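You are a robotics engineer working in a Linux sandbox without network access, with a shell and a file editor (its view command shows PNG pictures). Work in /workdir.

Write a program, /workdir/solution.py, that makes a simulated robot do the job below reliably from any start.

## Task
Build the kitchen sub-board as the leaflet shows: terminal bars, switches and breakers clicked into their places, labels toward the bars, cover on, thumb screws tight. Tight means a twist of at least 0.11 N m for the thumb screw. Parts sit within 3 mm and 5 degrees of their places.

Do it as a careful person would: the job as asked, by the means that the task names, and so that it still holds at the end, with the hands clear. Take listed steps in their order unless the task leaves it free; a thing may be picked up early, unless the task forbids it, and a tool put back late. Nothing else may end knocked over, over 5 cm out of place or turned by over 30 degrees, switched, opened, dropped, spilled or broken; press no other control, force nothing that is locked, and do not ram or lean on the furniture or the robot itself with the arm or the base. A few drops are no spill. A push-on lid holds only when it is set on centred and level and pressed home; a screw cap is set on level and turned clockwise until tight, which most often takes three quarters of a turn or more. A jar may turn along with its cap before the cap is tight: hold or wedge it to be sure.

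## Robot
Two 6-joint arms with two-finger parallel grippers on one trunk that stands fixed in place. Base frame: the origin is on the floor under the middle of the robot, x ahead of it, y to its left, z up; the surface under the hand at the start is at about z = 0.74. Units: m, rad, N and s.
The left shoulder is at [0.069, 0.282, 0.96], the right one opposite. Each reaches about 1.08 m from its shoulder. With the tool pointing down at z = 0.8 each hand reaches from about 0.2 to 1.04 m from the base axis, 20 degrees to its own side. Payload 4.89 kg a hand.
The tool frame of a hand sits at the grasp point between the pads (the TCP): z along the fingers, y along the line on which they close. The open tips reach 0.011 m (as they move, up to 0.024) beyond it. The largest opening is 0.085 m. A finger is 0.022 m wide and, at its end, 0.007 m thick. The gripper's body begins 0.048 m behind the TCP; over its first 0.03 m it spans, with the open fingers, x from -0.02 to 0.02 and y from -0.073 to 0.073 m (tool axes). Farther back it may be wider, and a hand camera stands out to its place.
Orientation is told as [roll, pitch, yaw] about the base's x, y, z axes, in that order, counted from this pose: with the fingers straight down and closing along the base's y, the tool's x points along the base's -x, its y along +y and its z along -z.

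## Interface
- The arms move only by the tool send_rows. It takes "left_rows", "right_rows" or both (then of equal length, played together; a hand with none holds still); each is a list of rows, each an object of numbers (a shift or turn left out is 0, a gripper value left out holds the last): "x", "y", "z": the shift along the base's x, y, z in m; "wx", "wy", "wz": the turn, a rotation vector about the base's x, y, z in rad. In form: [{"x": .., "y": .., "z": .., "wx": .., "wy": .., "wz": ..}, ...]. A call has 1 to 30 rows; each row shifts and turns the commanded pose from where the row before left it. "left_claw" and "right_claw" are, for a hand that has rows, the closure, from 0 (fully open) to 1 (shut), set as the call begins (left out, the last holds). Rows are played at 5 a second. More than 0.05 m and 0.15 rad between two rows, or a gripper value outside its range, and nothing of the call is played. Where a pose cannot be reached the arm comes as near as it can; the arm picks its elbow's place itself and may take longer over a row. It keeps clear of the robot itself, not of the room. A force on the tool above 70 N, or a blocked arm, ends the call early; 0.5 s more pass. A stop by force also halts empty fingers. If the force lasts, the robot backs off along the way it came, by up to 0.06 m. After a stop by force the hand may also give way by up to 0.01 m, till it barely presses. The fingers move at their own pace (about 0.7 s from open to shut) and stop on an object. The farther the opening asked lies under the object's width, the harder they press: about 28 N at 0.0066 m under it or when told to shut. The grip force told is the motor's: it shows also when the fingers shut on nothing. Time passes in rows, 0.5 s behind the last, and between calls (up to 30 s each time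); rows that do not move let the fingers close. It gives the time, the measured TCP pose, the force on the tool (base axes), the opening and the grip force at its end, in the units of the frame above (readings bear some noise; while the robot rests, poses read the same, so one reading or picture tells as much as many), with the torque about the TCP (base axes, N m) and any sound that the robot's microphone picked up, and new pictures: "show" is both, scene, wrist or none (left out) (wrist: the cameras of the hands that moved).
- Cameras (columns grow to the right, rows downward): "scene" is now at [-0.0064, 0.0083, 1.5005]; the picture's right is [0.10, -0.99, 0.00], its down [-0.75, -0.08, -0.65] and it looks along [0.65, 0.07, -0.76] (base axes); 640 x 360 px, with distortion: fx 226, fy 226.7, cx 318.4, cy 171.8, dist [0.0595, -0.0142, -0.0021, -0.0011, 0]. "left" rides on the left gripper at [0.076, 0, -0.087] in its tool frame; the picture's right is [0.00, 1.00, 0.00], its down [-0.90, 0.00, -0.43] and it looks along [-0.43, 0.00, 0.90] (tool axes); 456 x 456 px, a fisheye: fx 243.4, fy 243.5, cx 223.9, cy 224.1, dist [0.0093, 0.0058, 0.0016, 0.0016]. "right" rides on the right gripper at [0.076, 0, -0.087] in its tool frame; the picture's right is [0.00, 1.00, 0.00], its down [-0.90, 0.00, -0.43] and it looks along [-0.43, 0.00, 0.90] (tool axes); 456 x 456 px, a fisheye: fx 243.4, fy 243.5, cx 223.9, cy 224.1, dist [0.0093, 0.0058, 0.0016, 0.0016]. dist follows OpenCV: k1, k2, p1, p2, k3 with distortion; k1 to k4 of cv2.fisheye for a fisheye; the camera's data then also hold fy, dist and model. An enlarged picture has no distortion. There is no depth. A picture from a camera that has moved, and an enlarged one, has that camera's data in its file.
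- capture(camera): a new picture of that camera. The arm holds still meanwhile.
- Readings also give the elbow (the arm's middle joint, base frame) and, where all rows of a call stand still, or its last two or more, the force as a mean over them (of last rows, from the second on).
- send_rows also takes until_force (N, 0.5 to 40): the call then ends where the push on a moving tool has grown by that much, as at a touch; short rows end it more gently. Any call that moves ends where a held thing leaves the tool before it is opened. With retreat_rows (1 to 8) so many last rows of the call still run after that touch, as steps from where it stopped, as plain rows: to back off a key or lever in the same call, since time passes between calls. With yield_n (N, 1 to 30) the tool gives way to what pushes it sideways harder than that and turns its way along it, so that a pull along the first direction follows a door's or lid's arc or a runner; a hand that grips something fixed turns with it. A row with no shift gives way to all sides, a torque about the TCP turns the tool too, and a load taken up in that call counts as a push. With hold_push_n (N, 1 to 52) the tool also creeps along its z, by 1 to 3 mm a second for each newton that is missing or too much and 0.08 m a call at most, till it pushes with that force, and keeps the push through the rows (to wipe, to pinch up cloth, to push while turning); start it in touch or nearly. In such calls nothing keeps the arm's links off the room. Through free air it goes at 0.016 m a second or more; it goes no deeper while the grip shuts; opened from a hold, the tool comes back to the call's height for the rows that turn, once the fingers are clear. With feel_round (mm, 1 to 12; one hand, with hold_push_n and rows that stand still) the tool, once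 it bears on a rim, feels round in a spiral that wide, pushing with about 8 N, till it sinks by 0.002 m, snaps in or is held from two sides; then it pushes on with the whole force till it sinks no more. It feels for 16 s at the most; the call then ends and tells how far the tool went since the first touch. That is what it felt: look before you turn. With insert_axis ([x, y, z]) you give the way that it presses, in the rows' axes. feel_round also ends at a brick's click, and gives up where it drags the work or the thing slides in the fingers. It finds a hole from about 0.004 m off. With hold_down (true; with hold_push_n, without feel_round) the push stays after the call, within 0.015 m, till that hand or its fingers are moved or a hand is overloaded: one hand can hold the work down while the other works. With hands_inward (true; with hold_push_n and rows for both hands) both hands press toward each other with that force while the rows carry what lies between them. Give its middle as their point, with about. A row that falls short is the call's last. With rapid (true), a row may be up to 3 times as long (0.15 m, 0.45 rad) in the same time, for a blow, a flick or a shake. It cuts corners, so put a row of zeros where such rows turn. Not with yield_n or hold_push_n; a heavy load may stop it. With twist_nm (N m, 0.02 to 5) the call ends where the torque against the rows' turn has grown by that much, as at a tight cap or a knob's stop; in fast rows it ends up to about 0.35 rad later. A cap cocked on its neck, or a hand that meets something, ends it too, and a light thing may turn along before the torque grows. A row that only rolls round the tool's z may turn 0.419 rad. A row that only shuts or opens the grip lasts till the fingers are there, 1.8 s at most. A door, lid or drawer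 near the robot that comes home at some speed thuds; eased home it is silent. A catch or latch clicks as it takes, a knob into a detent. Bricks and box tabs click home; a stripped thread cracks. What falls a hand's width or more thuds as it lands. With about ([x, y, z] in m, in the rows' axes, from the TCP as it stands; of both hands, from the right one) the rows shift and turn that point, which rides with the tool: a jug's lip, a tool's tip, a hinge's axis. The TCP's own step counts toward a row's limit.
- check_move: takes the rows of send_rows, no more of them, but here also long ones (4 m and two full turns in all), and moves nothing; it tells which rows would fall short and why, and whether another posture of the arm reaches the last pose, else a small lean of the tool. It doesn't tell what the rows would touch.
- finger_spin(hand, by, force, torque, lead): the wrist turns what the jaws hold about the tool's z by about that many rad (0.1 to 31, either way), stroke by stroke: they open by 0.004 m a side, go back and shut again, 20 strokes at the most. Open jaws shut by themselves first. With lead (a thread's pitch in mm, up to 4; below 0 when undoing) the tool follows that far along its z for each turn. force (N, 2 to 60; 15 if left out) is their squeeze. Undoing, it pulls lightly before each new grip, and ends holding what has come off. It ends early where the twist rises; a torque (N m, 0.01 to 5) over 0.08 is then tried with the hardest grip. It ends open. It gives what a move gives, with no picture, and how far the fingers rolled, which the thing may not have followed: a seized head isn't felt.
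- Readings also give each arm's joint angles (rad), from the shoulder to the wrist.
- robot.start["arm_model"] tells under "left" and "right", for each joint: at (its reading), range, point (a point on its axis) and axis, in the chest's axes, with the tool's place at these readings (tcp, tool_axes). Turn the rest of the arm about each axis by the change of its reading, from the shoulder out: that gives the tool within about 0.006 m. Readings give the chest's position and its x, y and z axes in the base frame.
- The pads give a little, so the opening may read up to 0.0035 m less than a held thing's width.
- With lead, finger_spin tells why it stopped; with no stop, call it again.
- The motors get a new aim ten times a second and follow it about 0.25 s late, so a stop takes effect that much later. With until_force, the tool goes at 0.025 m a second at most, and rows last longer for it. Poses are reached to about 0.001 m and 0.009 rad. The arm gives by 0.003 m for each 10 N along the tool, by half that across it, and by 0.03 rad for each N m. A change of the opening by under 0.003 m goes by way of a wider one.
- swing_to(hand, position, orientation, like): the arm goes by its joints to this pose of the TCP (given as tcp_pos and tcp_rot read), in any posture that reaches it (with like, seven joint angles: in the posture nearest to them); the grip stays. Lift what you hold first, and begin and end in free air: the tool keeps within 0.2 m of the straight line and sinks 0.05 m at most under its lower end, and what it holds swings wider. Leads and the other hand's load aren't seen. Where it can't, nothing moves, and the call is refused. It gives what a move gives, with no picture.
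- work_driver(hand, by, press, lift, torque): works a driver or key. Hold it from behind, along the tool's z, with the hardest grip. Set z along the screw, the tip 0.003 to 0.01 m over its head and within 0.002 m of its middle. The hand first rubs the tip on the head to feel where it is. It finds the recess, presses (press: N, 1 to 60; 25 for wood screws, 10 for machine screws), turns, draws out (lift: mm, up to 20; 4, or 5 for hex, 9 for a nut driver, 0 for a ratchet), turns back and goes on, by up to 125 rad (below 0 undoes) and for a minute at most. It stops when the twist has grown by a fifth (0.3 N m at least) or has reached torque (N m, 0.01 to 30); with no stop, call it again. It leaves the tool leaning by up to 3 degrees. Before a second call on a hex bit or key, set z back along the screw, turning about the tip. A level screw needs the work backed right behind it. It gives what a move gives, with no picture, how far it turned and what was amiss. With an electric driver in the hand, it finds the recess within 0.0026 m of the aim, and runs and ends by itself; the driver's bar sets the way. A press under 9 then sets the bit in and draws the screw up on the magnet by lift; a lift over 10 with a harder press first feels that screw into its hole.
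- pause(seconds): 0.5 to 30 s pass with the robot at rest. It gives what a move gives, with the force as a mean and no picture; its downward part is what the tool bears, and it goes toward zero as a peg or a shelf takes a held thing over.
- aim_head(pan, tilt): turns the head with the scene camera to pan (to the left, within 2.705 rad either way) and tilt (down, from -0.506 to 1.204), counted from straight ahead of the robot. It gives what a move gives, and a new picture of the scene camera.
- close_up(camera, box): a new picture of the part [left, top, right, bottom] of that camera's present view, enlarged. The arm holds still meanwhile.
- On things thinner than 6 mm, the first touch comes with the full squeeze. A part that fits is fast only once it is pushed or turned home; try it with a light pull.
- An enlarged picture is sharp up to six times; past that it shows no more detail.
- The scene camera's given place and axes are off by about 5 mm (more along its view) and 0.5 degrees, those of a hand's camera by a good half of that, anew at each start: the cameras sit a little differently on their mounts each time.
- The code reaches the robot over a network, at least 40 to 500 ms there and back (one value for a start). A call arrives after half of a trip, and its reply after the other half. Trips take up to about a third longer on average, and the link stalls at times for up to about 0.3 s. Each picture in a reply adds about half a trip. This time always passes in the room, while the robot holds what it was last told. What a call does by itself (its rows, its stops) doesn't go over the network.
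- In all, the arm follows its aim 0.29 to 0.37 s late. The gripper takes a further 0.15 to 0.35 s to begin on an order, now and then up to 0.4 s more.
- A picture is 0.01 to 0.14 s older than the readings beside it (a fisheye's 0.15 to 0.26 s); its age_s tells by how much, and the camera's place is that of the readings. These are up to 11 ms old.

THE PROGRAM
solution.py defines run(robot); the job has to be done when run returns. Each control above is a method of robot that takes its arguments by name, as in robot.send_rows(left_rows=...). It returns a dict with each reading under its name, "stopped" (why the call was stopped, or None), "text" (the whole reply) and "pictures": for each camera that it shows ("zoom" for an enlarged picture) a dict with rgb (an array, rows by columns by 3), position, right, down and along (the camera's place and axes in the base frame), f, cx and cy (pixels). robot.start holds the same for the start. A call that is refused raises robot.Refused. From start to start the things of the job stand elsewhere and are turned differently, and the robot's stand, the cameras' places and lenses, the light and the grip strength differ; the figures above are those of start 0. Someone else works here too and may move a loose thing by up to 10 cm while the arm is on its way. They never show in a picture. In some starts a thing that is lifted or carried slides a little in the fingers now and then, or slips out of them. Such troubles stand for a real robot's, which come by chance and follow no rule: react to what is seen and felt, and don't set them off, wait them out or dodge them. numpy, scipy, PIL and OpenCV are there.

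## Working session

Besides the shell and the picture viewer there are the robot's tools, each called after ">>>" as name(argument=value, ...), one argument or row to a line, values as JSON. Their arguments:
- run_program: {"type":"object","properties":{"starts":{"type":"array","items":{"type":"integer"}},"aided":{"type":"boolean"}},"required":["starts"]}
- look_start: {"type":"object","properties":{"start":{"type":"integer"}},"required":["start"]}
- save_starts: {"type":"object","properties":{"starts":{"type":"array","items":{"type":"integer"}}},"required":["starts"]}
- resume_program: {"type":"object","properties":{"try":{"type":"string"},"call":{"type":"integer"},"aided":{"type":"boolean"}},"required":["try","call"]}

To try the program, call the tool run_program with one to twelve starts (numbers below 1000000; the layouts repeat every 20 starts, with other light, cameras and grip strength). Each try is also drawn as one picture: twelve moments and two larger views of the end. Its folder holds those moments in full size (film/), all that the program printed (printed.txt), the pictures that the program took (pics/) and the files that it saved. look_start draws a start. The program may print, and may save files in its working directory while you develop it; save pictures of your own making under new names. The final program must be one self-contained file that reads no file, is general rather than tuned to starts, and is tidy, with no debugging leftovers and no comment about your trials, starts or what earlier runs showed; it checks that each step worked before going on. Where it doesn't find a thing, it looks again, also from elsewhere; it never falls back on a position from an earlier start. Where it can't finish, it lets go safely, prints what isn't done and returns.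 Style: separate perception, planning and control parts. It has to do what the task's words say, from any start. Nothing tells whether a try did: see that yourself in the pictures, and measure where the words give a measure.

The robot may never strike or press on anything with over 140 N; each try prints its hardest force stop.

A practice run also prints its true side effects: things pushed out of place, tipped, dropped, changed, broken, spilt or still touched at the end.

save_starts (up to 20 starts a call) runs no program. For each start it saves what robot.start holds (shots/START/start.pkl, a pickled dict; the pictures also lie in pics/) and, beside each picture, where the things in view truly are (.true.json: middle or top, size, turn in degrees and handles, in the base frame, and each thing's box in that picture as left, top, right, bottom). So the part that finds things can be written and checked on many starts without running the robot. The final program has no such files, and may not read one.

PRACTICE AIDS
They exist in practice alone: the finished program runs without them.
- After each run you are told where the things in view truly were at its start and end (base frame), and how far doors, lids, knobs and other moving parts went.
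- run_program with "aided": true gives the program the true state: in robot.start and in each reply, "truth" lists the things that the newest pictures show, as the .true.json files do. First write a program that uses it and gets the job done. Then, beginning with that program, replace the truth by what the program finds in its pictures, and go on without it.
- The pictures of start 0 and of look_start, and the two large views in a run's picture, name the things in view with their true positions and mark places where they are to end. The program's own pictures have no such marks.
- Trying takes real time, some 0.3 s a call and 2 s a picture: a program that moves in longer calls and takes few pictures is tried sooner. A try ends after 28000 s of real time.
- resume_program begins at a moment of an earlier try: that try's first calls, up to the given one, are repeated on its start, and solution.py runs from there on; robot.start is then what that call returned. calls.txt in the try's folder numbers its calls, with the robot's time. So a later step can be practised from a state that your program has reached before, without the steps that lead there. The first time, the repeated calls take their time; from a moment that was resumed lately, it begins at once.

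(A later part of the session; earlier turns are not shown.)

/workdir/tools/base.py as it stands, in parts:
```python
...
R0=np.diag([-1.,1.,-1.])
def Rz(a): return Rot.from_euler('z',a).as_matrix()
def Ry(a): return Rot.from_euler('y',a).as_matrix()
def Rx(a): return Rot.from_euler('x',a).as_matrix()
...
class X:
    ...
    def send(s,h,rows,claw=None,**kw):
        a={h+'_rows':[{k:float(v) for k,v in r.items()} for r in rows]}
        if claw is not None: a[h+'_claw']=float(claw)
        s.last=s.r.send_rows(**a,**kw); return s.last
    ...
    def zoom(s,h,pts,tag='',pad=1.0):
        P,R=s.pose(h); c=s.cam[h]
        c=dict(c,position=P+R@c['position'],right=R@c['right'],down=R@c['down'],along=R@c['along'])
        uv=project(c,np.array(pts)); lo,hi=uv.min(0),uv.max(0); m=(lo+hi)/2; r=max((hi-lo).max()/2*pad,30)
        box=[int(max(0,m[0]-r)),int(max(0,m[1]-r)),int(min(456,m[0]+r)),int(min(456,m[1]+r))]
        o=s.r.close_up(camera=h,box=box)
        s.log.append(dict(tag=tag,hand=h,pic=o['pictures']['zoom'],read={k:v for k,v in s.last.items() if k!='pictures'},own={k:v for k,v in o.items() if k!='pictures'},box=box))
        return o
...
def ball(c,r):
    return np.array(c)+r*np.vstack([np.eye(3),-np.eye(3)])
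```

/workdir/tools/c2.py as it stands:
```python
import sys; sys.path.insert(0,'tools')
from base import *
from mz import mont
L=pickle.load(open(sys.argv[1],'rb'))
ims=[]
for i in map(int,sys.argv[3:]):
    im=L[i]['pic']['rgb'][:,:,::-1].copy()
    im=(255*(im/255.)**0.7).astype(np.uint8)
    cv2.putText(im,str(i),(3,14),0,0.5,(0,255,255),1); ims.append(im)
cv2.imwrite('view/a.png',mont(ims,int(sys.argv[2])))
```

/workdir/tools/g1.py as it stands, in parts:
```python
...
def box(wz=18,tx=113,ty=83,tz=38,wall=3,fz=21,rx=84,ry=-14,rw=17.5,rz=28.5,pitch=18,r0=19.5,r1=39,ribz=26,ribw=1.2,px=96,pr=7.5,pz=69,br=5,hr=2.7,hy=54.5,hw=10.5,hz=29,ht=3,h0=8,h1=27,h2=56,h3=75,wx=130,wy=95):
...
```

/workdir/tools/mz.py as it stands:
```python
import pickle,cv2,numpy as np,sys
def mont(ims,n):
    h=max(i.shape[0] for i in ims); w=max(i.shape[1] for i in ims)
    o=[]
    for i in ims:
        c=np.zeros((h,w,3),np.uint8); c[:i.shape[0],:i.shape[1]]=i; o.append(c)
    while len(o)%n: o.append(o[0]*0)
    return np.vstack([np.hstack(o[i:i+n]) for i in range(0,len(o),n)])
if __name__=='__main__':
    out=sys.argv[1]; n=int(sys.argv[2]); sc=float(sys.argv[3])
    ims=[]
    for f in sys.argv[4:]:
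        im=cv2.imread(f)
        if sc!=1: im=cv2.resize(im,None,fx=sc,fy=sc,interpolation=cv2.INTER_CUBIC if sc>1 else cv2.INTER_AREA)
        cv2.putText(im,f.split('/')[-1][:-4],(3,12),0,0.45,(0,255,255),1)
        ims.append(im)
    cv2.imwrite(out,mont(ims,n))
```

>>> run_program(
  starts=[11],
)

```text
start 11: the program ran to its end; ended at 322 s after 126 calls; force stops 0; side effects: none; picture: runs/005_start11/film.png
truly, at the start (base frame, m): sub-board back box middle [0.58, -0.03, 0.775], turned -90.0 degrees; sub-board cover middle [0.567, 0.275, 0.776], turned -90.0 degrees; red main switch middle [0.722, -0.421, 0.787], turned -109.0 degrees; grey trip switch middle [0.553, -0.22, 0.787], turned 104.0 degrees; purple hob breaker middle [0.555, -0.335, 0.787], turned -90.0 degrees; orange oven breaker middle [0.695, -0.273, 0.787], turned -90.0 degrees; teal socket breaker middle [0.555, -0.397, 0.787], turned -90.0 degrees; yellow light breaker middle [0.695, -0.335, 0.787], turned -90.0 degrees; blue terminal bar middle [0.917, 0.214, 0.752], turned -63.0 degrees; green terminal bar middle [0.846, 0.226, 0.752], turned -148.0 degrees; thumb screw middle [0.718, 0.419, 0.754], turned -127.0 degrees; thumb screw middle [0.662, 0.124, 0.754], turned 1.0 degrees; sub-board parts board middle [0.625, -0.335, 0.744], turned -90.0 degrees; sub-board parts board middle [0.625, 0.275, 0.753], turned -90.0 degrees; sub-board leaflet middle [0.91, -0.055, 0.873], turned -95.0 degrees; brown spares box left lid wing middle [0.739, -0.709, 0.741], turned to 0.0 degrees (shut 90.0, open 0.0)
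truly, at the end (base frame, m): sub-board back box middle [0.58, -0.03, 0.775], turned -90.0 degrees; sub-board cover middle [0.567, 0.275, 0.776], turned -90.0 degrees; red main switch middle [0.566, 0.024, 0.802], turned -90.0 degrees; grey trip switch middle [0.553, -0.22, 0.787], turned 104.0 degrees; purple hob breaker middle [0.566, -0.038, 0.802], turned -90.0 degrees; orange oven breaker middle [0.695, -0.273, 0.787], turned -90.0 degrees; teal socket breaker middle [0.555, -0.397, 0.787], turned -90.0 degrees; yellow light breaker middle [0.695, -0.335, 0.787], turned -90.0 degrees; blue terminal bar middle [0.917, 0.214, 0.752], turned -63.0 degrees; green terminal bar middle [0.635, -0.072, 0.777], turned 90.0 degrees; thumb screw middle [0.566, -0.126, 0.814], turned -36.0 degrees; thumb screw middle [0.662, 0.124, 0.754], turned 1.0 degrees; sub-board parts board middle [0.625, -0.335, 0.744], turned -90.0 degrees; sub-board leaflet middle [0.91, -0.055, 0.873], turned -95.0 degrees; sub-board parts board middle [0.625, 0.275, 0.753], turned -90.0 degrees; brown spares box left lid wing middle [0.739, -0.709, 0.741], turned to 0.0 degrees (shut 90.0, open 0.0)
truly, parts that move: brown spares box left lid wing turns from 90 (shut) to 0 (open) degrees: 0 at the start, 0 to 0 on the way, 0 at the end; brown spares box tuck flap turns from 90 (shut) to 0 (open) degrees: -0 at the start, -0 to -0 on the way, -0 at the end; brown spares box lid turns from 90 (shut) to 0 (open) degrees: -0 at the start, -0 to -0 on the way, -0 at the end
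.0447 41.4 | []
 push 20 t 144.2 [0.5662, -0.0396, 0.834] [0.002, -0.003, 1.572] F [0.4, 0.4, -0.5] [-0.05, 0.13, 0.04] open 0.0447 41.4 | ['heard: snap', 'stopped in row 7 (right hand): the force on the tool changed']
{'stopped': "stopped in row 7 (right hand): the force on the tool changed by as much as was asked; the commanded pose now lies on the row's line, as far along as the tool got", 't': 144.2, "right joints allow a turn about the tool's z of": [4.189, -1.92], 'chest position': [-0.0001, 0.0001, 0.9599], 'chest axes': [[1.0, 0.0, 0.0], [0.0, 1.0, 0.0], [0.0, 0.0, 1.0]], 'head pan, tilt': [-0.079, 0.859], 'heard': 'snap', 'stopped in row 7 (right hand)': "the force on the tool changed by as much as was asked; the commanded pose now lies on the row's line, as far along as the tool got", 'pictures': {}}
 pull t 145.9 [0.5661, -0.0397, 0.8341] [0.002, -0.003, 1.572] F [0.2, -0.6, -1.6] [0.0, -0.33, -0.03] open 0.0447 41.9 | ['stopped in row 4 (right hand): the force on the tool changed']
 open t 147.4 [0.5661, -0.0397, 0.8341] [0.002, -0.003, 1.572] F [0.9, -0.1, 0.1] [0.0, 0.01, -0.01] open 0.0602 0.0 | []
screw above t 155.5 [0.7183, 0.4188, 0.9486] [0.002, 0.002, -0.005] F [0.6, -0.8, 0.2] [-0.03, 0.02, -0.01] open 0.0396 0.0 | []
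 down t 159.3 [0.7184, 0.4195, 0.7834] [-0.002, -0.003, 0.003] F [0.9, 1.1, 1.1] [0.02, 0.01, -0.01] open 0.0396 0.1 | ['stopped in row 1 (left hand): the force on the tool changed ']
 grip t 160.9 [0.7184, 0.4194, 0.7836] [-0.002, -0.003, 0.003] F [-0.2, -0.3, 0.2] [0.0, 0.0, -0.01] open 0.0188 41.8 | []
 lifted t 164.2 [0.7175, 0.4188, 0.9309] [0.0, 0.0, 0.003] F [0.8, 0.5, 0.1] [0.0, -0.01, 0.0] open 0.0188 41.2 | []
[-0.11, 0.07, -0.25]
screw over t 170.3 [0.5666, -0.1259, 0.8661] [-0.003, 0.0, 0.004] F [-0.2, -0.1, 0.1] [-0.02, -0.03, 0.0] open 0.0188 41.0 | []
 push t 172.8 [0.566, -0.1259, 0.8486] [-0.007, 0.0, 0.003] F [0.2, 0.7, -0.3] [-0.09, -0.05, -0.04] open 0.0188 42.2 | ['stopped in row 8 (left hand): the force on the tool changed ']
 spin t 215.3 [0.5661, -0.126, 0.8477] [-0.012, -0.005, -2.576] F [0.4, -0.8, 0.0] [0.0, 0.0, 0.03] open 0.0282 0.1 | ['fingers rolled: 12.008', 'strokes: 5']
 spin t 267.9 [0.5659, -0.1258, 0.8467] [-0.007, 0.0, -2.002] F [-0.7, -0.3, -0.9] [-0.01, 0.01, 0.01] open 0.0282 0.2 | ['fingers rolled: 12.008', 'strokes: 5']
 spin t 321.4 [0.5656, -0.1258, 0.846] [-0.005, 0.005, -1.436] F [0.0, 0.6, 1.1] [-0.01, 0.02, -0.03] open 0.0282 0.0 | ['fingers rolled: 12.008', 'strokes: 5']
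```

```bash
cd /workdir; cat runs/005*/printed.txt | cut -c1-400 | head -34
```

```text
green above t 31.4 [0.846, 0.226, 0.951] [0.001, 0.0, 0.564] F [0.0, -0.4, -0.4] [0.01, 0.0, -0.01] open 0.0337 0.1 | []
 down t 34.9 [0.8467, 0.2257, 0.7709] [0.0, 0.0, 0.554] F [0.1, 0.0, 0.2] [0.01, 0.0, -0.01] open 0.0337 0.0 | []
 grip t 36.5 [0.8467, 0.2257, 0.7709] [0.0, 0.0, 0.56] F [-0.4, -0.4, 0.4] [-0.01, 0.03, 0.0] open 0.0138 41.8 | []
 lifted t 39.8 [0.8448, 0.2261, 0.9298] [0.0, 0.0, 0.56] F [0.0, 0.0, -0.2] [-0.03, 0.03, 0.04] open 0.0138 42.2 | []
[-0.15, -0.03, -0.28]
green over t 47.7 [0.6352, -0.0722, 0.8074] [-0.005, 0.0, -1.569] F [0.0, -0.3, -0.4] [0.01, -0.03, 0.02] open 0.0138 41.9 | []
want [ 0.635  -0.072   0.7955]
 push 5 t 49.9 [0.635, -0.0724, 0.7951] [-0.003, 0.0, -1.569] F [0.1, 0.1, -0.2] [-0.01, -0.12, 0.02] open 0.0138 42.1 | ['heard: snap', 'stopped in row 7 (left hand): the force on the tool changed ']
{'stopped': "stopped in row 7 (left hand): the force on the tool changed by as much as was asked; the commanded pose now lies on the row's line, as far along as the tool got", 't': 49.9, "left joints allow a turn about the tool's z of": [1.92, -4.014], 'chest position': [-0.0001, 0.0001, 0.9599], 'chest axes': [[1.0, 0.0, 0.0], [0.0, 1.0, 0.0], [0.0, 0.0, 1.0]], 'head pan, tilt': [-0.079, 0.859], 
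 pull t 51.5 [0.635, -0.0724, 0.7951] [-0.003, 0.0, -1.569] F [-0.8, -0.3, -1.1] [-0.04, -0.06, 0.01] open 0.0138 42.2 | ['stopped in row 4 (left hand): the force on the tool changed ']
 open t 52.9 [0.6347, -0.0725, 0.7958] [-0.003, 0.0, -1.569] F [-2.3, 0.4, 1.0] [-0.03, -0.01, -0.03] open 0.0234 0.1 | []
red above t 86.5 [0.721, -0.4208, 0.95] [-0.004, 0.005, -1.906] F [-0.1, 0.5, -0.3] [0.02, 0.02, -0.02] open 0.0653 0.1 | []
 down t 89.8 [0.7223, -0.42, 0.8199] [0.007, -0.002, -1.895] F [0.2, -0.2, 0.7] [-0.02, -0.02, 0.03] open 0.0653 0.1 | []
 grip t 92.1 [0.7222, -0.4205, 0.8199] [0.007, -0.002, -1.895] F [-0.4, 0.4, 0.8] [0.02, 0.0, -0.04] open 0.045 41.3 | []
 lifted t 95.2 [0.7217, -0.422, 0.9294] [0.0, 0.006, -1.904] F [0.2, 0.3, -1.6] [0.0, -0.03, -0.01] open 0.045 41.2 | []
[0.1, 0.23, -2.02]
red over t 101.9 [0.5662, 0.0236, 0.8463] [0.0, -0.007, -1.574] F [0.0, 1.0, -2.1] [0.02, 0.01, -0.04] open 0.045 41.4 | []
want [0.566 0.024 0.834]
 push 5 t 103.8 [0.5665, 0.0236, 0.8402] [0.0, -0.003, -1.572] F [0.1, -0.2, -1.5] [0.06, -0.05, 0.03] open 0.045 42.0 | ['stopped in row 5 (right hand): the force on the tool changed']
 back t 105.0 [0.5663, 0.0227, 0.8443] [0.0, -0.007, -1.574] F [0.5, -0.4, -1.7] [0.01, 0.03, 0.01] open 0.045 41.2 | []
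 push 12 t 106.7 [0.566, 0.0229, 0.841] [0.007, -0.007, -1.574] F [-0.1, -0.2, 1.3] [0.01, -0.05, 0.01] open 0.045 40.8 | ['stopped in row 5 (right hand): the force on the tool changed']
 back t 107.9 [0.5663, 0.0229, 0.8451] [-0.002, -0.005, -1.575] F [0.5, -0.3, -1.8] [0.02, 0.01, -0.01] open 0.045 41.2 | []
 push 20 t 110.1 [0.5658, 0.0242, 0.8349] [0.004, 0.0, -1.57] F [-2.6, -0.1, 1.5] [-0.08, -0.26, 0.0] open 0.045 41.2 | ['heard: snap', 'stopped in row 8 (right hand): the force on the tool changed']
{'stopped': "stopped in row 8 (right hand): the force on the tool changed by as much as was asked; the commanded pose now lies on the row's line, as far along as the tool got", 't': 110.1, "right joints allow a turn about the tool's z of": [0.873, -5.061], 'chest position': [-0.0001, 0.0001, 0.9599], 'chest axes': [[1.0, 0.0, 0.0], [0.0, 1.0, 0.0], [0.0, 0.0, 1.0]], 'head pan, tilt': [-0.079, 0.85
 pull t 111.8 [0.5658, 0.0234, 0.8351] [0.002, 0.005, -1.569] F [-1.1, 2.3, -1.1] [0.08, -0.05, 0.1] open 0.045 40.8 | ['stopped in row 4 (right hand): the force on the tool changed']
 open t 113.2 [0.5657, 0.0225, 0.8353] [0.0, -0.003, -1.569] F [0.6, -0.1, -0.2] [-0.01, -0.01, -0.02] open 0.0604 0.0 | []
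purple above t 121.4 [0.5555, -0.3348, 0.9503] [-0.005, 0.003, 1.567] F [-0.4, 0.0, 0.1] [0.03, 0.01, -0.02] open 0.0653 0.0 | []
 down t 124.7 [0.5542, -0.3352, 0.8189] [0.004, 0.005, 1.573] F [-0.1, 0.4, 0.4] [-0.02, -0.04, -0.02] open 0.0653 0.1 | []
 grip t 127.0 [0.5542, -0.3353, 0.819] [0.004, 0.005, 1.573] F [-0.1, -0.3, -0.1] [0.0, 0.01, -0.01] open 0.0447 41.5 | []
 lifted t 130.1 [0.5559, -0.3346, 0.9298] [-0.003, -0.003, 1.573] F [-0.3, -0.6, 0.0] [0.02, -0.01, 0.0] open 0.0447 41.6 | []
[-0.13, -0.05, -1.13]
purple over t 136.0 [0.5655, -0.0387, 0.8462] [0.0, -0.005, 1.571] F [0.3, -1.1, -1.1] [0.01, 0.01, 0.02] open 0.0447 41.0 | []
want [ 0.566 -0.039  0.834]
 push 5 t 137.9 [0.5658, -0.0387, 0.839] [0.002, -0.004, 1.572] F [-1.0, -0.4, -0.2] [-0.02, 0.07, 0.03] open 0.0447 41.5 | ['stopped in row 5 (right hand): the force on the tool changed']
```

```bash
cd /workdir; python3 -c "
import pickle
L=pickle.load(open('runs/005_start11/log.pkl','rb'))
print([(i,e['tag']) for i,e in enumerate(L)])
"; python3 tools/c2.py runs/005_start11/log.pkl 4 7 8 10 11 22 23 27 28 31 32 33 34
```

```text
[(0, 'boxL'), (1, 'boxL'), (2, 'boxL'), (3, 'boxL'), (4, 'boxL'), (5, 'boxL'), (6, 'boxL'), (7, 'screw'), (8, 'screw'), (9, 'green empty'), (10, 'green held'), (11, 'green over'), (12, 'green in'), (13, 'green after'), (14, 'boxR'), (15, 'boxR'), (16, 'boxR'), (17, 'boxR'), (18, 'boxR'), (19, 'boxR'), (20, 'boxR'), (21, 'red empty'), (22, 'red held'), (23, 'red over'), (24, 'red in'), (25, 'red after'), (26, 'purple empty'), (27, 'purple held'), (28, 'purple over'), (29, 'purple in'), (30, 'purple after'), (31, 'screw empty'), (32, 'screw held'), (33, 'screw over'), (34, 'screw in'), (35, 'screw spun'), (36, 'screw spun'), (37, 'screw spun')]
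```

View /workdir/view/a.png

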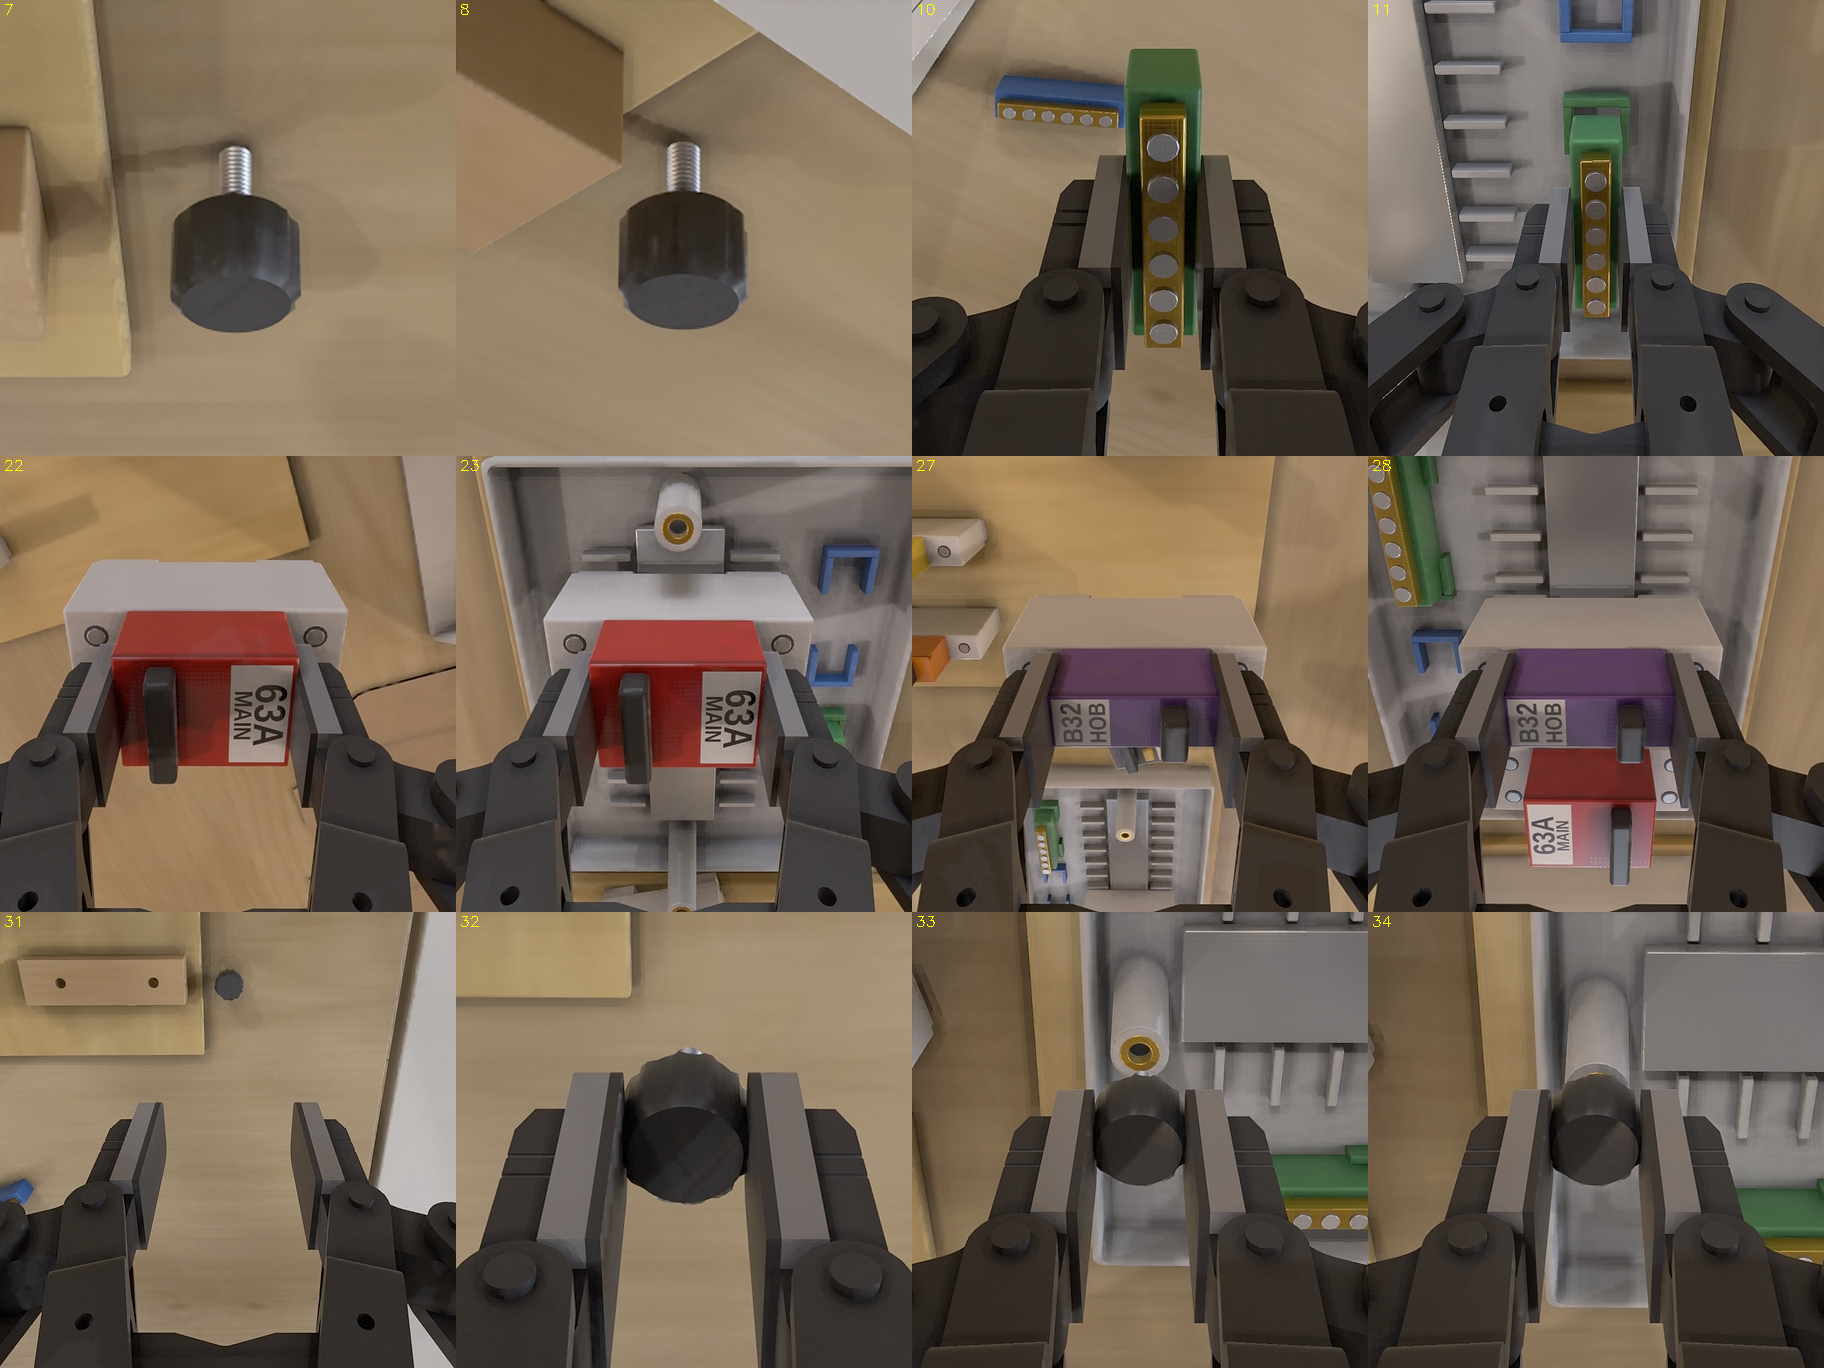

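```bash
mkdir -p /workdir/src; cd /workdir; cat > src/a_geometry.py <<'E'
"""Builds the kitchen sub-board: terminal bars, switches, breakers, cover and thumb screws.

The file has five parts: geometry, models of the things, perception, planning and control.
The job at its end joins them. Poses are 4 x 4 matrices, lengths are in metres unless a
table says millimetres.
"""
import itertools
from dataclasses import dataclass, field

import cv2
import numpy as np
from scipy import ndimage
from scipy.spatial.transform import Rotation

# ======================================================================================
# Geometry
# ======================================================================================

MM = 1e-3
X, Y, Z = np.eye(3)


def frame(axes=None, origin=(0, 0, 0)):
    pose = np.eye(4)
    if axes is not None:
        pose[:3, :3] = axes
    pose[:3, 3] = origin
    return pose


def shift(x=0.0, y=0.0, z=0.0):
    return frame(origin=(x, y, z))


def turn(vector):
    return frame(Rotation.from_rotvec(vector).as_matrix())


def inv(pose):
    return frame(pose[:3, :3].T, -pose[:3, :3].T @ pose[:3, 3])


def apply(pose, points):
    return np.asarray(points) @ pose[:3, :3].T + pose[:3, 3]


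def unit(vectors):
    return vectors / (np.linalg.norm(vectors, axis=-1, keepdims=True) + 1e-12)


def nudge(pose, step):
    """The pose shifted by step[:3] and turned about its own origin by step[3:], in outer axes."""
    return frame(turn(step[3:])[:3, :3] @ pose[:3, :3], pose[:3, 3] + step[:3])


def step_between(start, end):
    """The step for which nudge(start, step) is end."""
    spin = Rotation.from_matrix(end[:3, :3] @ start[:3, :3].T).as_rotvec()
    return np.r_[end[:3, 3] - start[:3, 3], spin]


def apart(one, other):
    """Distance and angle between two poses."""
    step = step_between(one, other)
    return np.linalg.norm(step[:3]), np.linalg.norm(step[3:])


def swing(start, end):
    """The least turn that takes one direction to another."""
    axis = np.cross(start, end)
    return turn(unit(axis) * np.arctan2(np.linalg.norm(axis), np.dot(start, end)))


def wrap(angle):
    return (angle + np.pi) % (2 * np.pi) - np.pi


class Shape:
    """A rigid thing made of blocks (x0, x1, y0, y1, z0, z1, colour) and upright rods
    (x, y, radius, z0, z1, colour), given in millimetres."""

    def __init__(self, blocks=(), rods=(), spacing=2.0):
        spans = np.array([b[:6] for b in blocks], float).reshape(-1, 3, 2) * MM
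        self.low, self.high = spans.min(2), spans.max(2)
        self.rods = np.array([r[:5] for r in rods], float).reshape(-1, 5) * MM
        self.colours = np.array([p[-1] for p in (*blocks, *rods)] + ["around"])
        self.spacing = spacing * MM
        x, y, radius, z0, z1 = self.rods.T
        self.hull_low = np.r_[self.low, np.c_[x - radius, y - radius, z0]]
        self.hull_high = np.r_[self.high, np.c_[x + radius, y + radius, z1]]
        self.bounds = np.array([self.hull_low.min(0), self.hull_high.max(0)])
        self.middle = self.bounds.mean(0)
        self.radius = np.linalg.norm(self.bounds[1] - self.middle)
        self.corners = np.array([c for span in zip(self.hull_low, self.hull_high)
                                 for c in itertools.product(*zip(*span))])
        self._edges = None

    def cast(self, eye, rays):
        """For each ray: how far it runs, which piece it meets (-1: none) and on which side."""
        rate = 1 / np.where(np.abs(rays) < 1e-12, 1e-12, rays)
        one, two = (self.low - eye) * rate[:, None], (self.high - eye) * rate[:, None]
        entry = np.minimum(one, two)
        depth, side = entry.max(2), entry.argmax(2)
        depth = np.where((depth < np.maximum(one, two).min(2)) & (depth > 0), depth, np.inf)
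        if len(self.rods):
            off = eye[:2] - self.rods[:, :2]
            a = (rays[:, :2] ** 2).sum(1)[:, None] + 1e-15
            b = rays[:, :2] @ off.T
            square = b * b - a * ((off ** 2).sum(1) - self.rods[:, 2] ** 2)
            root = np.sqrt(np.maximum(square, 0))
            one, two = ((self.rods[:, k] - eye[2]) * rate[:, 2:] for k in (3, 4))
            cap, wall = np.minimum(one, two), (-b - root) / a
            entry = np.maximum(cap, wall)
            met = (square > 0) & (entry > 0) & (entry < np.minimum((root - b) / a, np.maximum(one, two)))
            depth = np.c_[depth, np.where(met, entry, np.inf)]
            side = np.c_[side, np.where(cap > wall, 2, 3)]
        piece, ray = depth.argmin(1), np.arange(len(rays))
        depth = depth[ray, piece]
        return depth, np.where(np.isfinite(depth), piece, -1), side[ray, piece]

    def distance(self, points):
        """Distance of each point from the shape, below zero inside it."""
        gap = np.maximum(self.hull_low - points[:, None], points[:, None] - self.hull_high)
        return (np.linalg.norm(np.maximum(gap, 0), axis=2) + np.minimum(gap.max(2), 0)).min(1)

    def _stations(self, start, end):
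        count = int((end - start) / self.spacing)
        return start + (np.arange(count) + 0.5) / max(count, 1) * (end - start)

    def _fixed_edges(self):
        rows = []
        for low, high in zip(self.low, self.high):
            for a, one, two in itertools.product(range(3), (low, high), (low, high)):
                for along in self._stations(low[a], high[a]):
                    point = np.roll([along, one[(a + 1) % 3], two[(a + 2) % 3]], a)
                    rows.append([*point, *np.eye(3)[a]])
        for x, y, radius, *ends in self.rods:
            count = max(12, int(2 * np.pi * radius / self.spacing))
            for z, angle in itertools.product(ends, np.arange(count) * 2 * np.pi / count):
                cos, sin = np.cos(angle), np.sin(angle)
                rows.append([x + radius * cos, y + radius * sin, z, -sin, cos, 0])
        return np.array(rows)

    def edges(self, eye):
        """Points on all edges and on the rods' outlines as seen from eye, and their directions."""
        if self._edges is None:
            self._edges = self._fixed_edges()
        rows = []
        for x, y, radius, z0, z1 in self.rods:
            facing = np.arctan2(eye[1] - y, eye[0] - x)
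            spread = np.arccos(min(1.0, radius / (np.hypot(eye[0] - x, eye[1] - y) + 1e-9)))
            for angle, z in itertools.product((facing - spread, facing + spread), self._stations(z0, z1)):
                rows.append([x + radius * np.cos(angle), y + radius * np.sin(angle), z, *Z])
        rows = np.r_[self._edges, np.reshape(rows, (-1, 6))]
        return rows[:, :3], rows[:, 3:]
E
cat > tools/h1.py <<'E'
from g2 import *
L=pickle.load(open('runs/005_start11/log.pkl','rb'))
def box2():
    return box(wz=18,tx=112,ty=82,tz=42,wall=2.7,fz=24,rx=84,ry=-14,rw=17.5,rz=30.4,pitch=18,r0=20,r1=40,ribz=30,ribw=1.4,px=96,pr=7,pz=71,br=4.5,hr=2.6,hy=55,hw=10.5,hz=31,ht=2.9,h0=8.5,h1=28,h2=56,h3=75.5)
c=np.array([0.58,-0.03,0.74])
M={}
for h,idx in(('left',range(7)),('right',range(14,21))):
    V=[L[i]['pic'] for i in idx]
    m=np.array([0,0,0,0,0,0,0,-0.15,-0.47])
    _,pose,m=fit(box2,{},[],V,c,-90,m,[0,1,2,3,4,5],iters=(8,5,3,2),sp=0.005,pfree=range(6),out=f'view/{h}.png')
    M[h]=m
    fit(box2,{},[],V,c,-90,m,range(9),iters=(2,2),sp=0.005,pose=pose,out=f'view/{h}.png')
    for v in V: fit(box2,{},[],[v],c,-90,m,[],iters=(3,2),sp=0.005,pose=pose,out=f'view/x.png')
pickle.dump(M,open('M5.pkl','wb'))
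E
time python3 tools/h1.py | grep -v '{}'
```

```text
n 6687 med 0.3452005236322798 pose [ 0.11  0.81 -0.4   1.91  2.32  9.59] mount [ 0.4   0.59 -3.53 -3.43  2.79 -9.63  0.   -0.15 -0.47]
n 6694 med 0.3460924030076271 pose [ 0.11  0.81 -0.44  1.65  2.28  9.49] mount [ 0.6   0.64 -3.76 -3.56  3.57 -9.45  0.9   0.57 -0.31]
n 947 med 0.2556877444322013 pose [ 0.03 -0.99 -0.7  -2.74  1.39 10.29] mount [ 0.4   0.59 -3.53 -3.43  2.79 -9.63  0.   -0.15 -0.47]
n 965 med 0.24035122488827873 pose [-0.05  0.69 -0.7   3.94  5.77 10.44] mount [ 0.4   0.59 -3.53 -3.43  2.79 -9.63  0.   -0.15 -0.47]
n 1056 med 0.2959777772756531 pose [ 0.59  1.78 -0.63  2.32 -1.89  6.71] mount [ 0.4   0.59 -3.53 -3.43  2.79 -9.63  0.   -0.15 -0.47]
n 973 med 0.20477740551837584 pose [ 0.26  0.6  -0.13  0.95 -1.65  9.28] mount [ 0.4   0.59 -3.53 -3.43  2.79 -9.63  0.   -0.15 -0.47]
n 979 med 0.25242178221156 pose [ 0.02  0.69 -0.55 -1.54  6.53  9.88] mount [ 0.4   0.59 -3.53 -3.43  2.79 -9.63  0.   -0.15 -0.47]
n 976 med 0.2781994109924063 pose [ 0.07  0.85 -0.41  2.12  1.52  9.57] mount [ 0.4   0.59 -3.53 -3.43  2.79 -9.63  0.   -0.15 -0.47]
n 898 med 0.16155085351699827 pose [ 0.17  0.8  -0.35  3.01  1.4   7.58] mount [ 0.4   0.59 -3.53 -3.43  2.79 -9.63  0.   -0.15 -0.47]
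n 6730 med 0.3378266914971313 pose [-0.52  0.29 -0.89  1.49  0.75  2.25] mount [ 2.12 -1.06  0.12  3.12  0.38 -2.53  0.   -0.15 -0.47]
n 6730 med 0.33626227999688885 pose [-0.53  0.28 -0.93  1.33  0.86  2.08] mount [ 2.25 -1.   -0.42  2.72  1.23 -2.31  2.15  0.48 -0.17]
n 939 med 0.24525050882105165 pose [-0.4   0.59 -0.87  6.01  1.56  2.3 ] mount [ 2.12 -1.06  0.12  3.12  0.38 -2.53  0.   -0.15 -0.47]
n 956 med 0.2903856488690516 pose [-0.85  0.12 -0.29  1.67  3.43  1.43] mount [ 2.12 -1.06  0.12  3.12  0.38 -2.53  0.   -0.15 -0.47]
n 1034 med 0.29300324939429945 pose [-0.67  0.44 -0.8   0.6   0.58  2.4 ] mount [ 2.12 -1.06  0.12  3.12  0.38 -2.53  0.   -0.15 -0.47]
n 968 med 0.22437038602152093 pose [-0.62 -0.   -0.9   1.93  3.77  1.81] mount [ 2.12 -1.06  0.12  3.12  0.38 -2.53  0.   -0.15 -0.47]
n 979 med 0.27327904997881475 pose [-0.39  0.06 -1.17 -1.55  1.93  2.43] mount [ 2.12 -1.06  0.12  3.12  0.38 -2.53  0.   -0.15 -0.47]
n 996 med 0.24406020580245374 pose [-0.67  0.32 -0.67  0.09  1.93  1.96] mount [ 2.12 -1.06  0.12  3.12  0.38 -2.53  0.   -0.15 -0.47]
n 885 med 0.20230308181378312 pose [-0.4   0.25 -0.89 -0.13 -0.72  3.08] mount [ 2.12 -1.06  0.12  3.12  0.38 -2.53  0.   -0.15 -0.47]
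real	1m46.638s
user	1m50.818s
sys	0m0.868s
```

```bash
cd /workdir; df -h . | tail -1; cat runs/005_start11/pics/010_zoom.json; echo; cp tools/base.py solution.py; cat >> solution.py <<'E'
import json
def run(robot):
    x=X(robot); x.err=lambda *a:None
    truth={}
    def note(o):
        for t in o.get('truth',[]) if isinstance(o.get('truth'),list) else o.get('truth',{}).get('things',[]):
            if 'size' in t: truth[(t['name'],tuple(t['centre']))]=t
    note(robot.start)
    def go(h,p,R):
        rows=x.rows(h,p,R)+[{}]
        for i in range(0,len(rows),30): x.send(h,rows[i:i+30])
    def shot(h,box,tag):
        o=robot.close_up(camera=h,box=box); note(o)
        x.log.append(dict(tag=tag,hand=h,pic=o['pictures']['zoom'],read={k:v for k,v in x.last.items() if k not in('pictures','truth')}))
    def view(h,c,yaw,dist,tilt,rad,tag,lean=0,roll=0):
        R=Rz(yaw)@Rx(roll)@Ry(lean)@R0
        d=Rz(yaw)@Rx(roll)@Ry(lean)@np.array([np.sin(tilt),0,-np.cos(tilt)])
        go(h,np.array(c)-dist*d-R@np.array([0.076,0,-0.087]),R)
        note(x.zoom(h,ball(c,rad),tag))
    PARK={'left':[0.42,0.66,1.08],'right':[0.42,-0.62,1.08]}
    def up(h):
        P,R=x.pose(h); go(h,[P[0],P[1],1.08],R)
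    up('left'); go('left',PARK['left'],R0); up('right')
    R=Ry(0.22)@R0
    for h,ys in(('right',(-0.10,-0.43)),('left',(0.24,0.57))):
        for cx,cy in((0.5,ys[0]),(0.8,ys[0]),(0.8,ys[1]),(0.5,ys[1])):
            go(h,np.array([cx,cy,1.18])-R@np.array([0.076,0,-0.087]),R); shot(h,[96,40,352,296],'survey')
        go(h,PARK[h],R0)
    things=list(truth.values())
    box=[t for t in things if t['name']=='sub-board back box'][0]['centre']
    for h in('right','left'):
        for yaw,lean,roll in[(0,0.3,0.35),(0,0.3,-0.35),(1.4,0,0),(-1.4,0,0)]:
            view(h,box,yaw,0.32,0.25,0.15,'calib',lean,roll)
        up(h)
        for t in things:
            n=t['name']
            if not any(k in n for k in('switch','purple','yellow','terminal','thumb','cover')) or (t['centre'][1]>0.04)!=(h=='left'): continue
            if 'cover' in n: view(h,t['centre'],0,0.32,0.25,0.15,n)
            else: view(h,t['centre'],0,0.27,0.2,0.09,n)
            if t['centre'][0]>0.8: up(h)
        up(h); go(h,PARK[h],R0)
    for e in x.log: e['pic']=dict(e['pic']); e.pop('own',None); e['read'].pop('truth',None)
    pickle.dump((x.log,things),open('log.pkl','wb'))
E
```

```text
/dev/vda        252G  1.6G   80G   2% /
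{"position": [0.5064, -0.1513, 1.0236], "right": [0.0051, 0.8983, 0.4393], "down": [0.9023, -0.1936, 0.3853], "along": [0.4312, 0.3943, -0.8115], "f": 438.2, "cx": 273.8, "cy": 366.5, "age_s": 0.231}
```

>>> run_program(
  starts=[20,32],
  aided=true,
)

```text
start 20: the program ran to its end; ended at 108 s after 65 calls; force stops 0; side effects: none; picture: runs/006_start20/film.png
truly, at the start (base frame, m): sub-board back box middle [0.681, 0.075, 0.775], turned 96.0 degrees; sub-board cover middle [0.54, 0.423, 0.775], turned 5.0 degrees; red main switch middle [0.721, -0.328, 0.787], turned 98.0 degrees; grey trip switch middle [0.887, -0.251, 0.76], turned 98.0 degrees; purple hob breaker middle [0.591, -0.219, 0.787], turned -92.0 degrees; orange oven breaker middle [0.734, -0.163, 0.787], turned -92.0 degrees; teal socket breaker middle [0.589, -0.281, 0.787], turned -92.0 degrees; yellow light breaker middle [0.731, -0.225, 0.787], turned -92.0 degrees; blue terminal bar middle [0.863, 0.373, 0.752], turned 20.0 degrees; green terminal bar middle [0.825, 0.558, 0.752], turned 63.0 degrees; thumb screw middle [0.804, 0.474, 0.763], turned -64.0 degrees; thumb screw middle [0.795, 0.437, 0.763], turned -86.0 degrees; sub-board parts board middle [0.661, -0.222, 0.744], turned -92.0 degrees; sub-board parts board middle [0.675, 0.375, 0.753], turned -90.0 degrees; brown spares box tuck flap middle [0.91, -0.518, 0.741], turned to -0.0 degrees (shut 90.0, open 0.0); sub-board leaflet middle [0.964, 0.067, 0.873], turned -93.0 degrees
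truly, at the end (base frame, m): sub-board back box middle [0.681, 0.075, 0.775], turned 96.0 degrees; sub-board cover middle [0.54, 0.423, 0.775], turned 5.0 degrees; red main switch middle [0.721, -0.328, 0.787], turned 98.0 degrees; grey trip switch middle [0.896, -0.248, 0.758], turned -162.0 degrees; purple hob breaker middle [0.591, -0.219, 0.787], turned -92.0 degrees; orange oven breaker middle [0.734, -0.163, 0.787], turned -92.0 degrees; teal socket breaker middle [0.589, -0.281, 0.787], turned -92.0 degrees; yellow light breaker middle [0.731, -0.225, 0.787], turned -92.0 degrees; blue terminal bar middle [0.863, 0.373, 0.752], turned 20.0 degrees; green terminal bar middle [0.825, 0.558, 0.752], turned 63.0 degrees; thumb screw middle [0.804, 0.474, 0.763], turned -64.0 degrees; thumb screw middle [0.795, 0.437, 0.763], turned -86.0 degrees; blue hinge carton middle [0.58, -0.78, 0.749], turned 86.0 degrees
truly, parts that move: brown spares box tuck flap turns from 90 (shut) to 0 (open) degrees: -0 at the start, -0 to -0 on the way, -0 at the end; brown spares box left lid wing turns from 90 (shut) to 0 (open) degrees: 0 at the start, 0 to 0 on the way, 0 at the end; brown spares box lid turns from 90 (shut) to 0 (open) degrees: -0 at the start, -0 to -0 on the way, -0 at the end

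start 32: the program ran to its end; ended at 101 s after 64 calls; force stops 0; side effects: none; picture: runs/006_start32/film.png
truly, at the start (base frame, m): sub-board back box middle [0.533, 0.172, 0.775], turned 66.0 degrees; sub-board cover middle [0.598, 0.505, 0.776], turned 179.0 degrees; red main switch middle [0.687, -0.293, 0.784], turned -8.0 degrees; grey trip switch middle [0.929, -0.175, 0.76], turned -180.0 degrees; purple hob breaker middle [0.639, -0.152, 0.787], turned -86.0 degrees; orange oven breaker middle [0.774, -0.08, 0.787], turned -86.0 degrees; teal socket breaker middle [0.644, -0.214, 0.787], turned -86.0 degrees; yellow light breaker middle [0.779, -0.142, 0.787], turned -86.0 degrees; blue terminal bar middle [0.761, 0.136, 0.752], turned 84.0 degrees; green terminal bar middle [0.866, 0.191, 0.752], turned -57.0 degrees; thumb screw middle [0.805, 0.472, 0.763], turned -2.0 degrees; thumb screw middle [0.798, 0.649, 0.754], turned -34.0 degrees; sub-board parts board middle [0.709, -0.147, 0.744], turned -86.0 degrees
truly, at the end (base frame, m): sub-board back box middle [0.533, 0.172, 0.775], turned 66.0 degrees; sub-board cover middle [0.598, 0.505, 0.776], turned 179.0 degrees; red main switch middle [0.687, -0.293, 0.784], turned -8.0 degrees; grey trip switch middle [0.929, -0.175, 0.76], turned -180.0 degrees; purple hob breaker middle [0.639, -0.152, 0.787], turned -86.0 degrees; orange oven breaker middle [0.774, -0.08, 0.787], turned -86.0 degrees; teal socket breaker middle [0.644, -0.214, 0.787], turned -86.0 degrees; yellow light breaker middle [0.779, -0.142, 0.787], turned -86.0 degrees; blue terminal bar middle [0.761, 0.136, 0.752], turned 84.0 degrees; green terminal bar middle [0.866, 0.191, 0.752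], turned -57.0 degrees; thumb screw middle [0.805, 0.472, 0.763], turned -2.0 degrees; thumb screw middle [0.798, 0.649, 0.754], turned -34.0 degrees; blue hinge carton middle [0.63, -0.68, 0.749], turned 86.0 degrees
truly, parts that move: brown spares box tuck flap turns from 90 (shut) to 0 (open) degrees: -0 at the start, -0 to -0 on the way, -0 at the end; brown spares box left lid wing turns from 90 (shut) to 0 (open) degrees: 0 at the start, 0 to 0 on the way, 0 at the end; brown spares box lid turns from 90 (shut) to 0 (open) degrees: -0 at the start, -0 to -0 on the way, -0 at the end; brown spares box left back ear turns from 90 (shut) to 0 (open) degrees: 0 at the start, 0 to 0 on the way, 0 at the end
```

```bash
cd /workdir; ls runs; python3 - <<'E'
import sys; sys.path.insert(0,'tools')
from mz import *
import glob
L,T=pickle.load(open(glob.glob('runs/*start32/log.pkl')[0],'rb'))
print([(e['tag'],e['pic']['f']) for e in L])
cv2.imwrite('view/a.png',mont([L[i]['pic']['rgb'][:,:,::-1] for i in (3,0,4,7,2,1,5,6)],4))
E
```

```text
002_start11
003_start11
004_start11
005_start11
006_start20
006_start32
[('survey', 311.0), ('survey', 311.0), ('survey', 311.0), ('survey', 311.0), ('survey', 311.0), ('survey', 311.0), ('survey', 311.0), ('survey', 311.0), ('calib', 410.0), ('calib', 392.2), ('calib', 418.1), ('calib', 408.3), ('red main switch', 586.2), ('grey trip switch', 640.2), ('purple hob breaker', 590.2), ('yellow light breaker', 590.2), ('calib', 415.1), ('calib', 408.7), ('calib', 409.8), ('calib', 404.3), ('sub-board cover', 402.2), ('blue terminal bar', 601.6), ('green terminal bar', 585.4), ('thumb screw', 582.2), ('thumb screw', 604.1)]
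```

View /workdir/view/a.png

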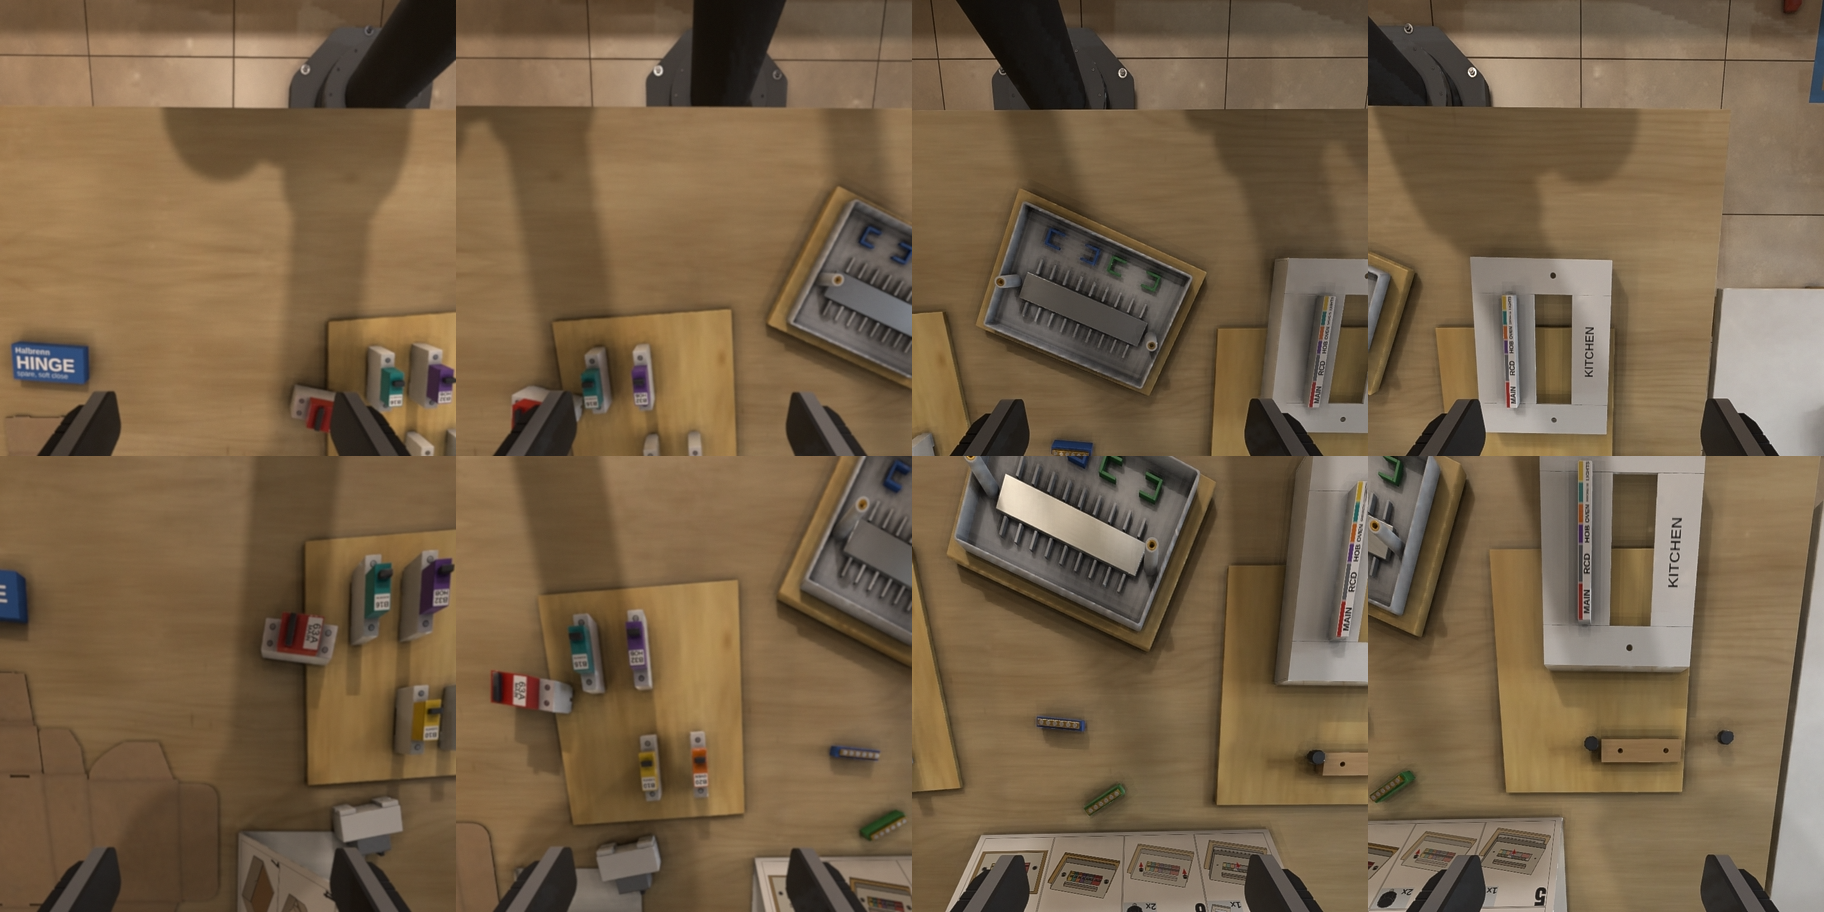

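```bash
cd /workdir; python3 - <<'E'
import sys; sys.path.insert(0,'tools')
from mz import *
import glob
ims=[]
for s in(20,32):
    L,T=pickle.load(open(glob.glob(f'runs/*start{s}/log.pkl')[0],'rb'))
    for e in L:
        if 'grey' in e['tag']: print(e['read']['right_tcp_pos'],e['read']['right_force'],e['read']['stopped']); ims.append(e['pic']['rgb'][:,:,::-1])
    ims+=[L[1]['pic']['rgb'][:,:,::-1],L[2]['pic']['rgb'][:,:,::-1]]
cv2.imwrite('view/a.png',mont(ims,3))
E
```

```text
[0.9108, -0.2505, 0.9388] [-1.8, -0.2, 2.6] None
[0.9267, -0.1904, 0.9422] [0.0, -0.8, 2.0] None
```

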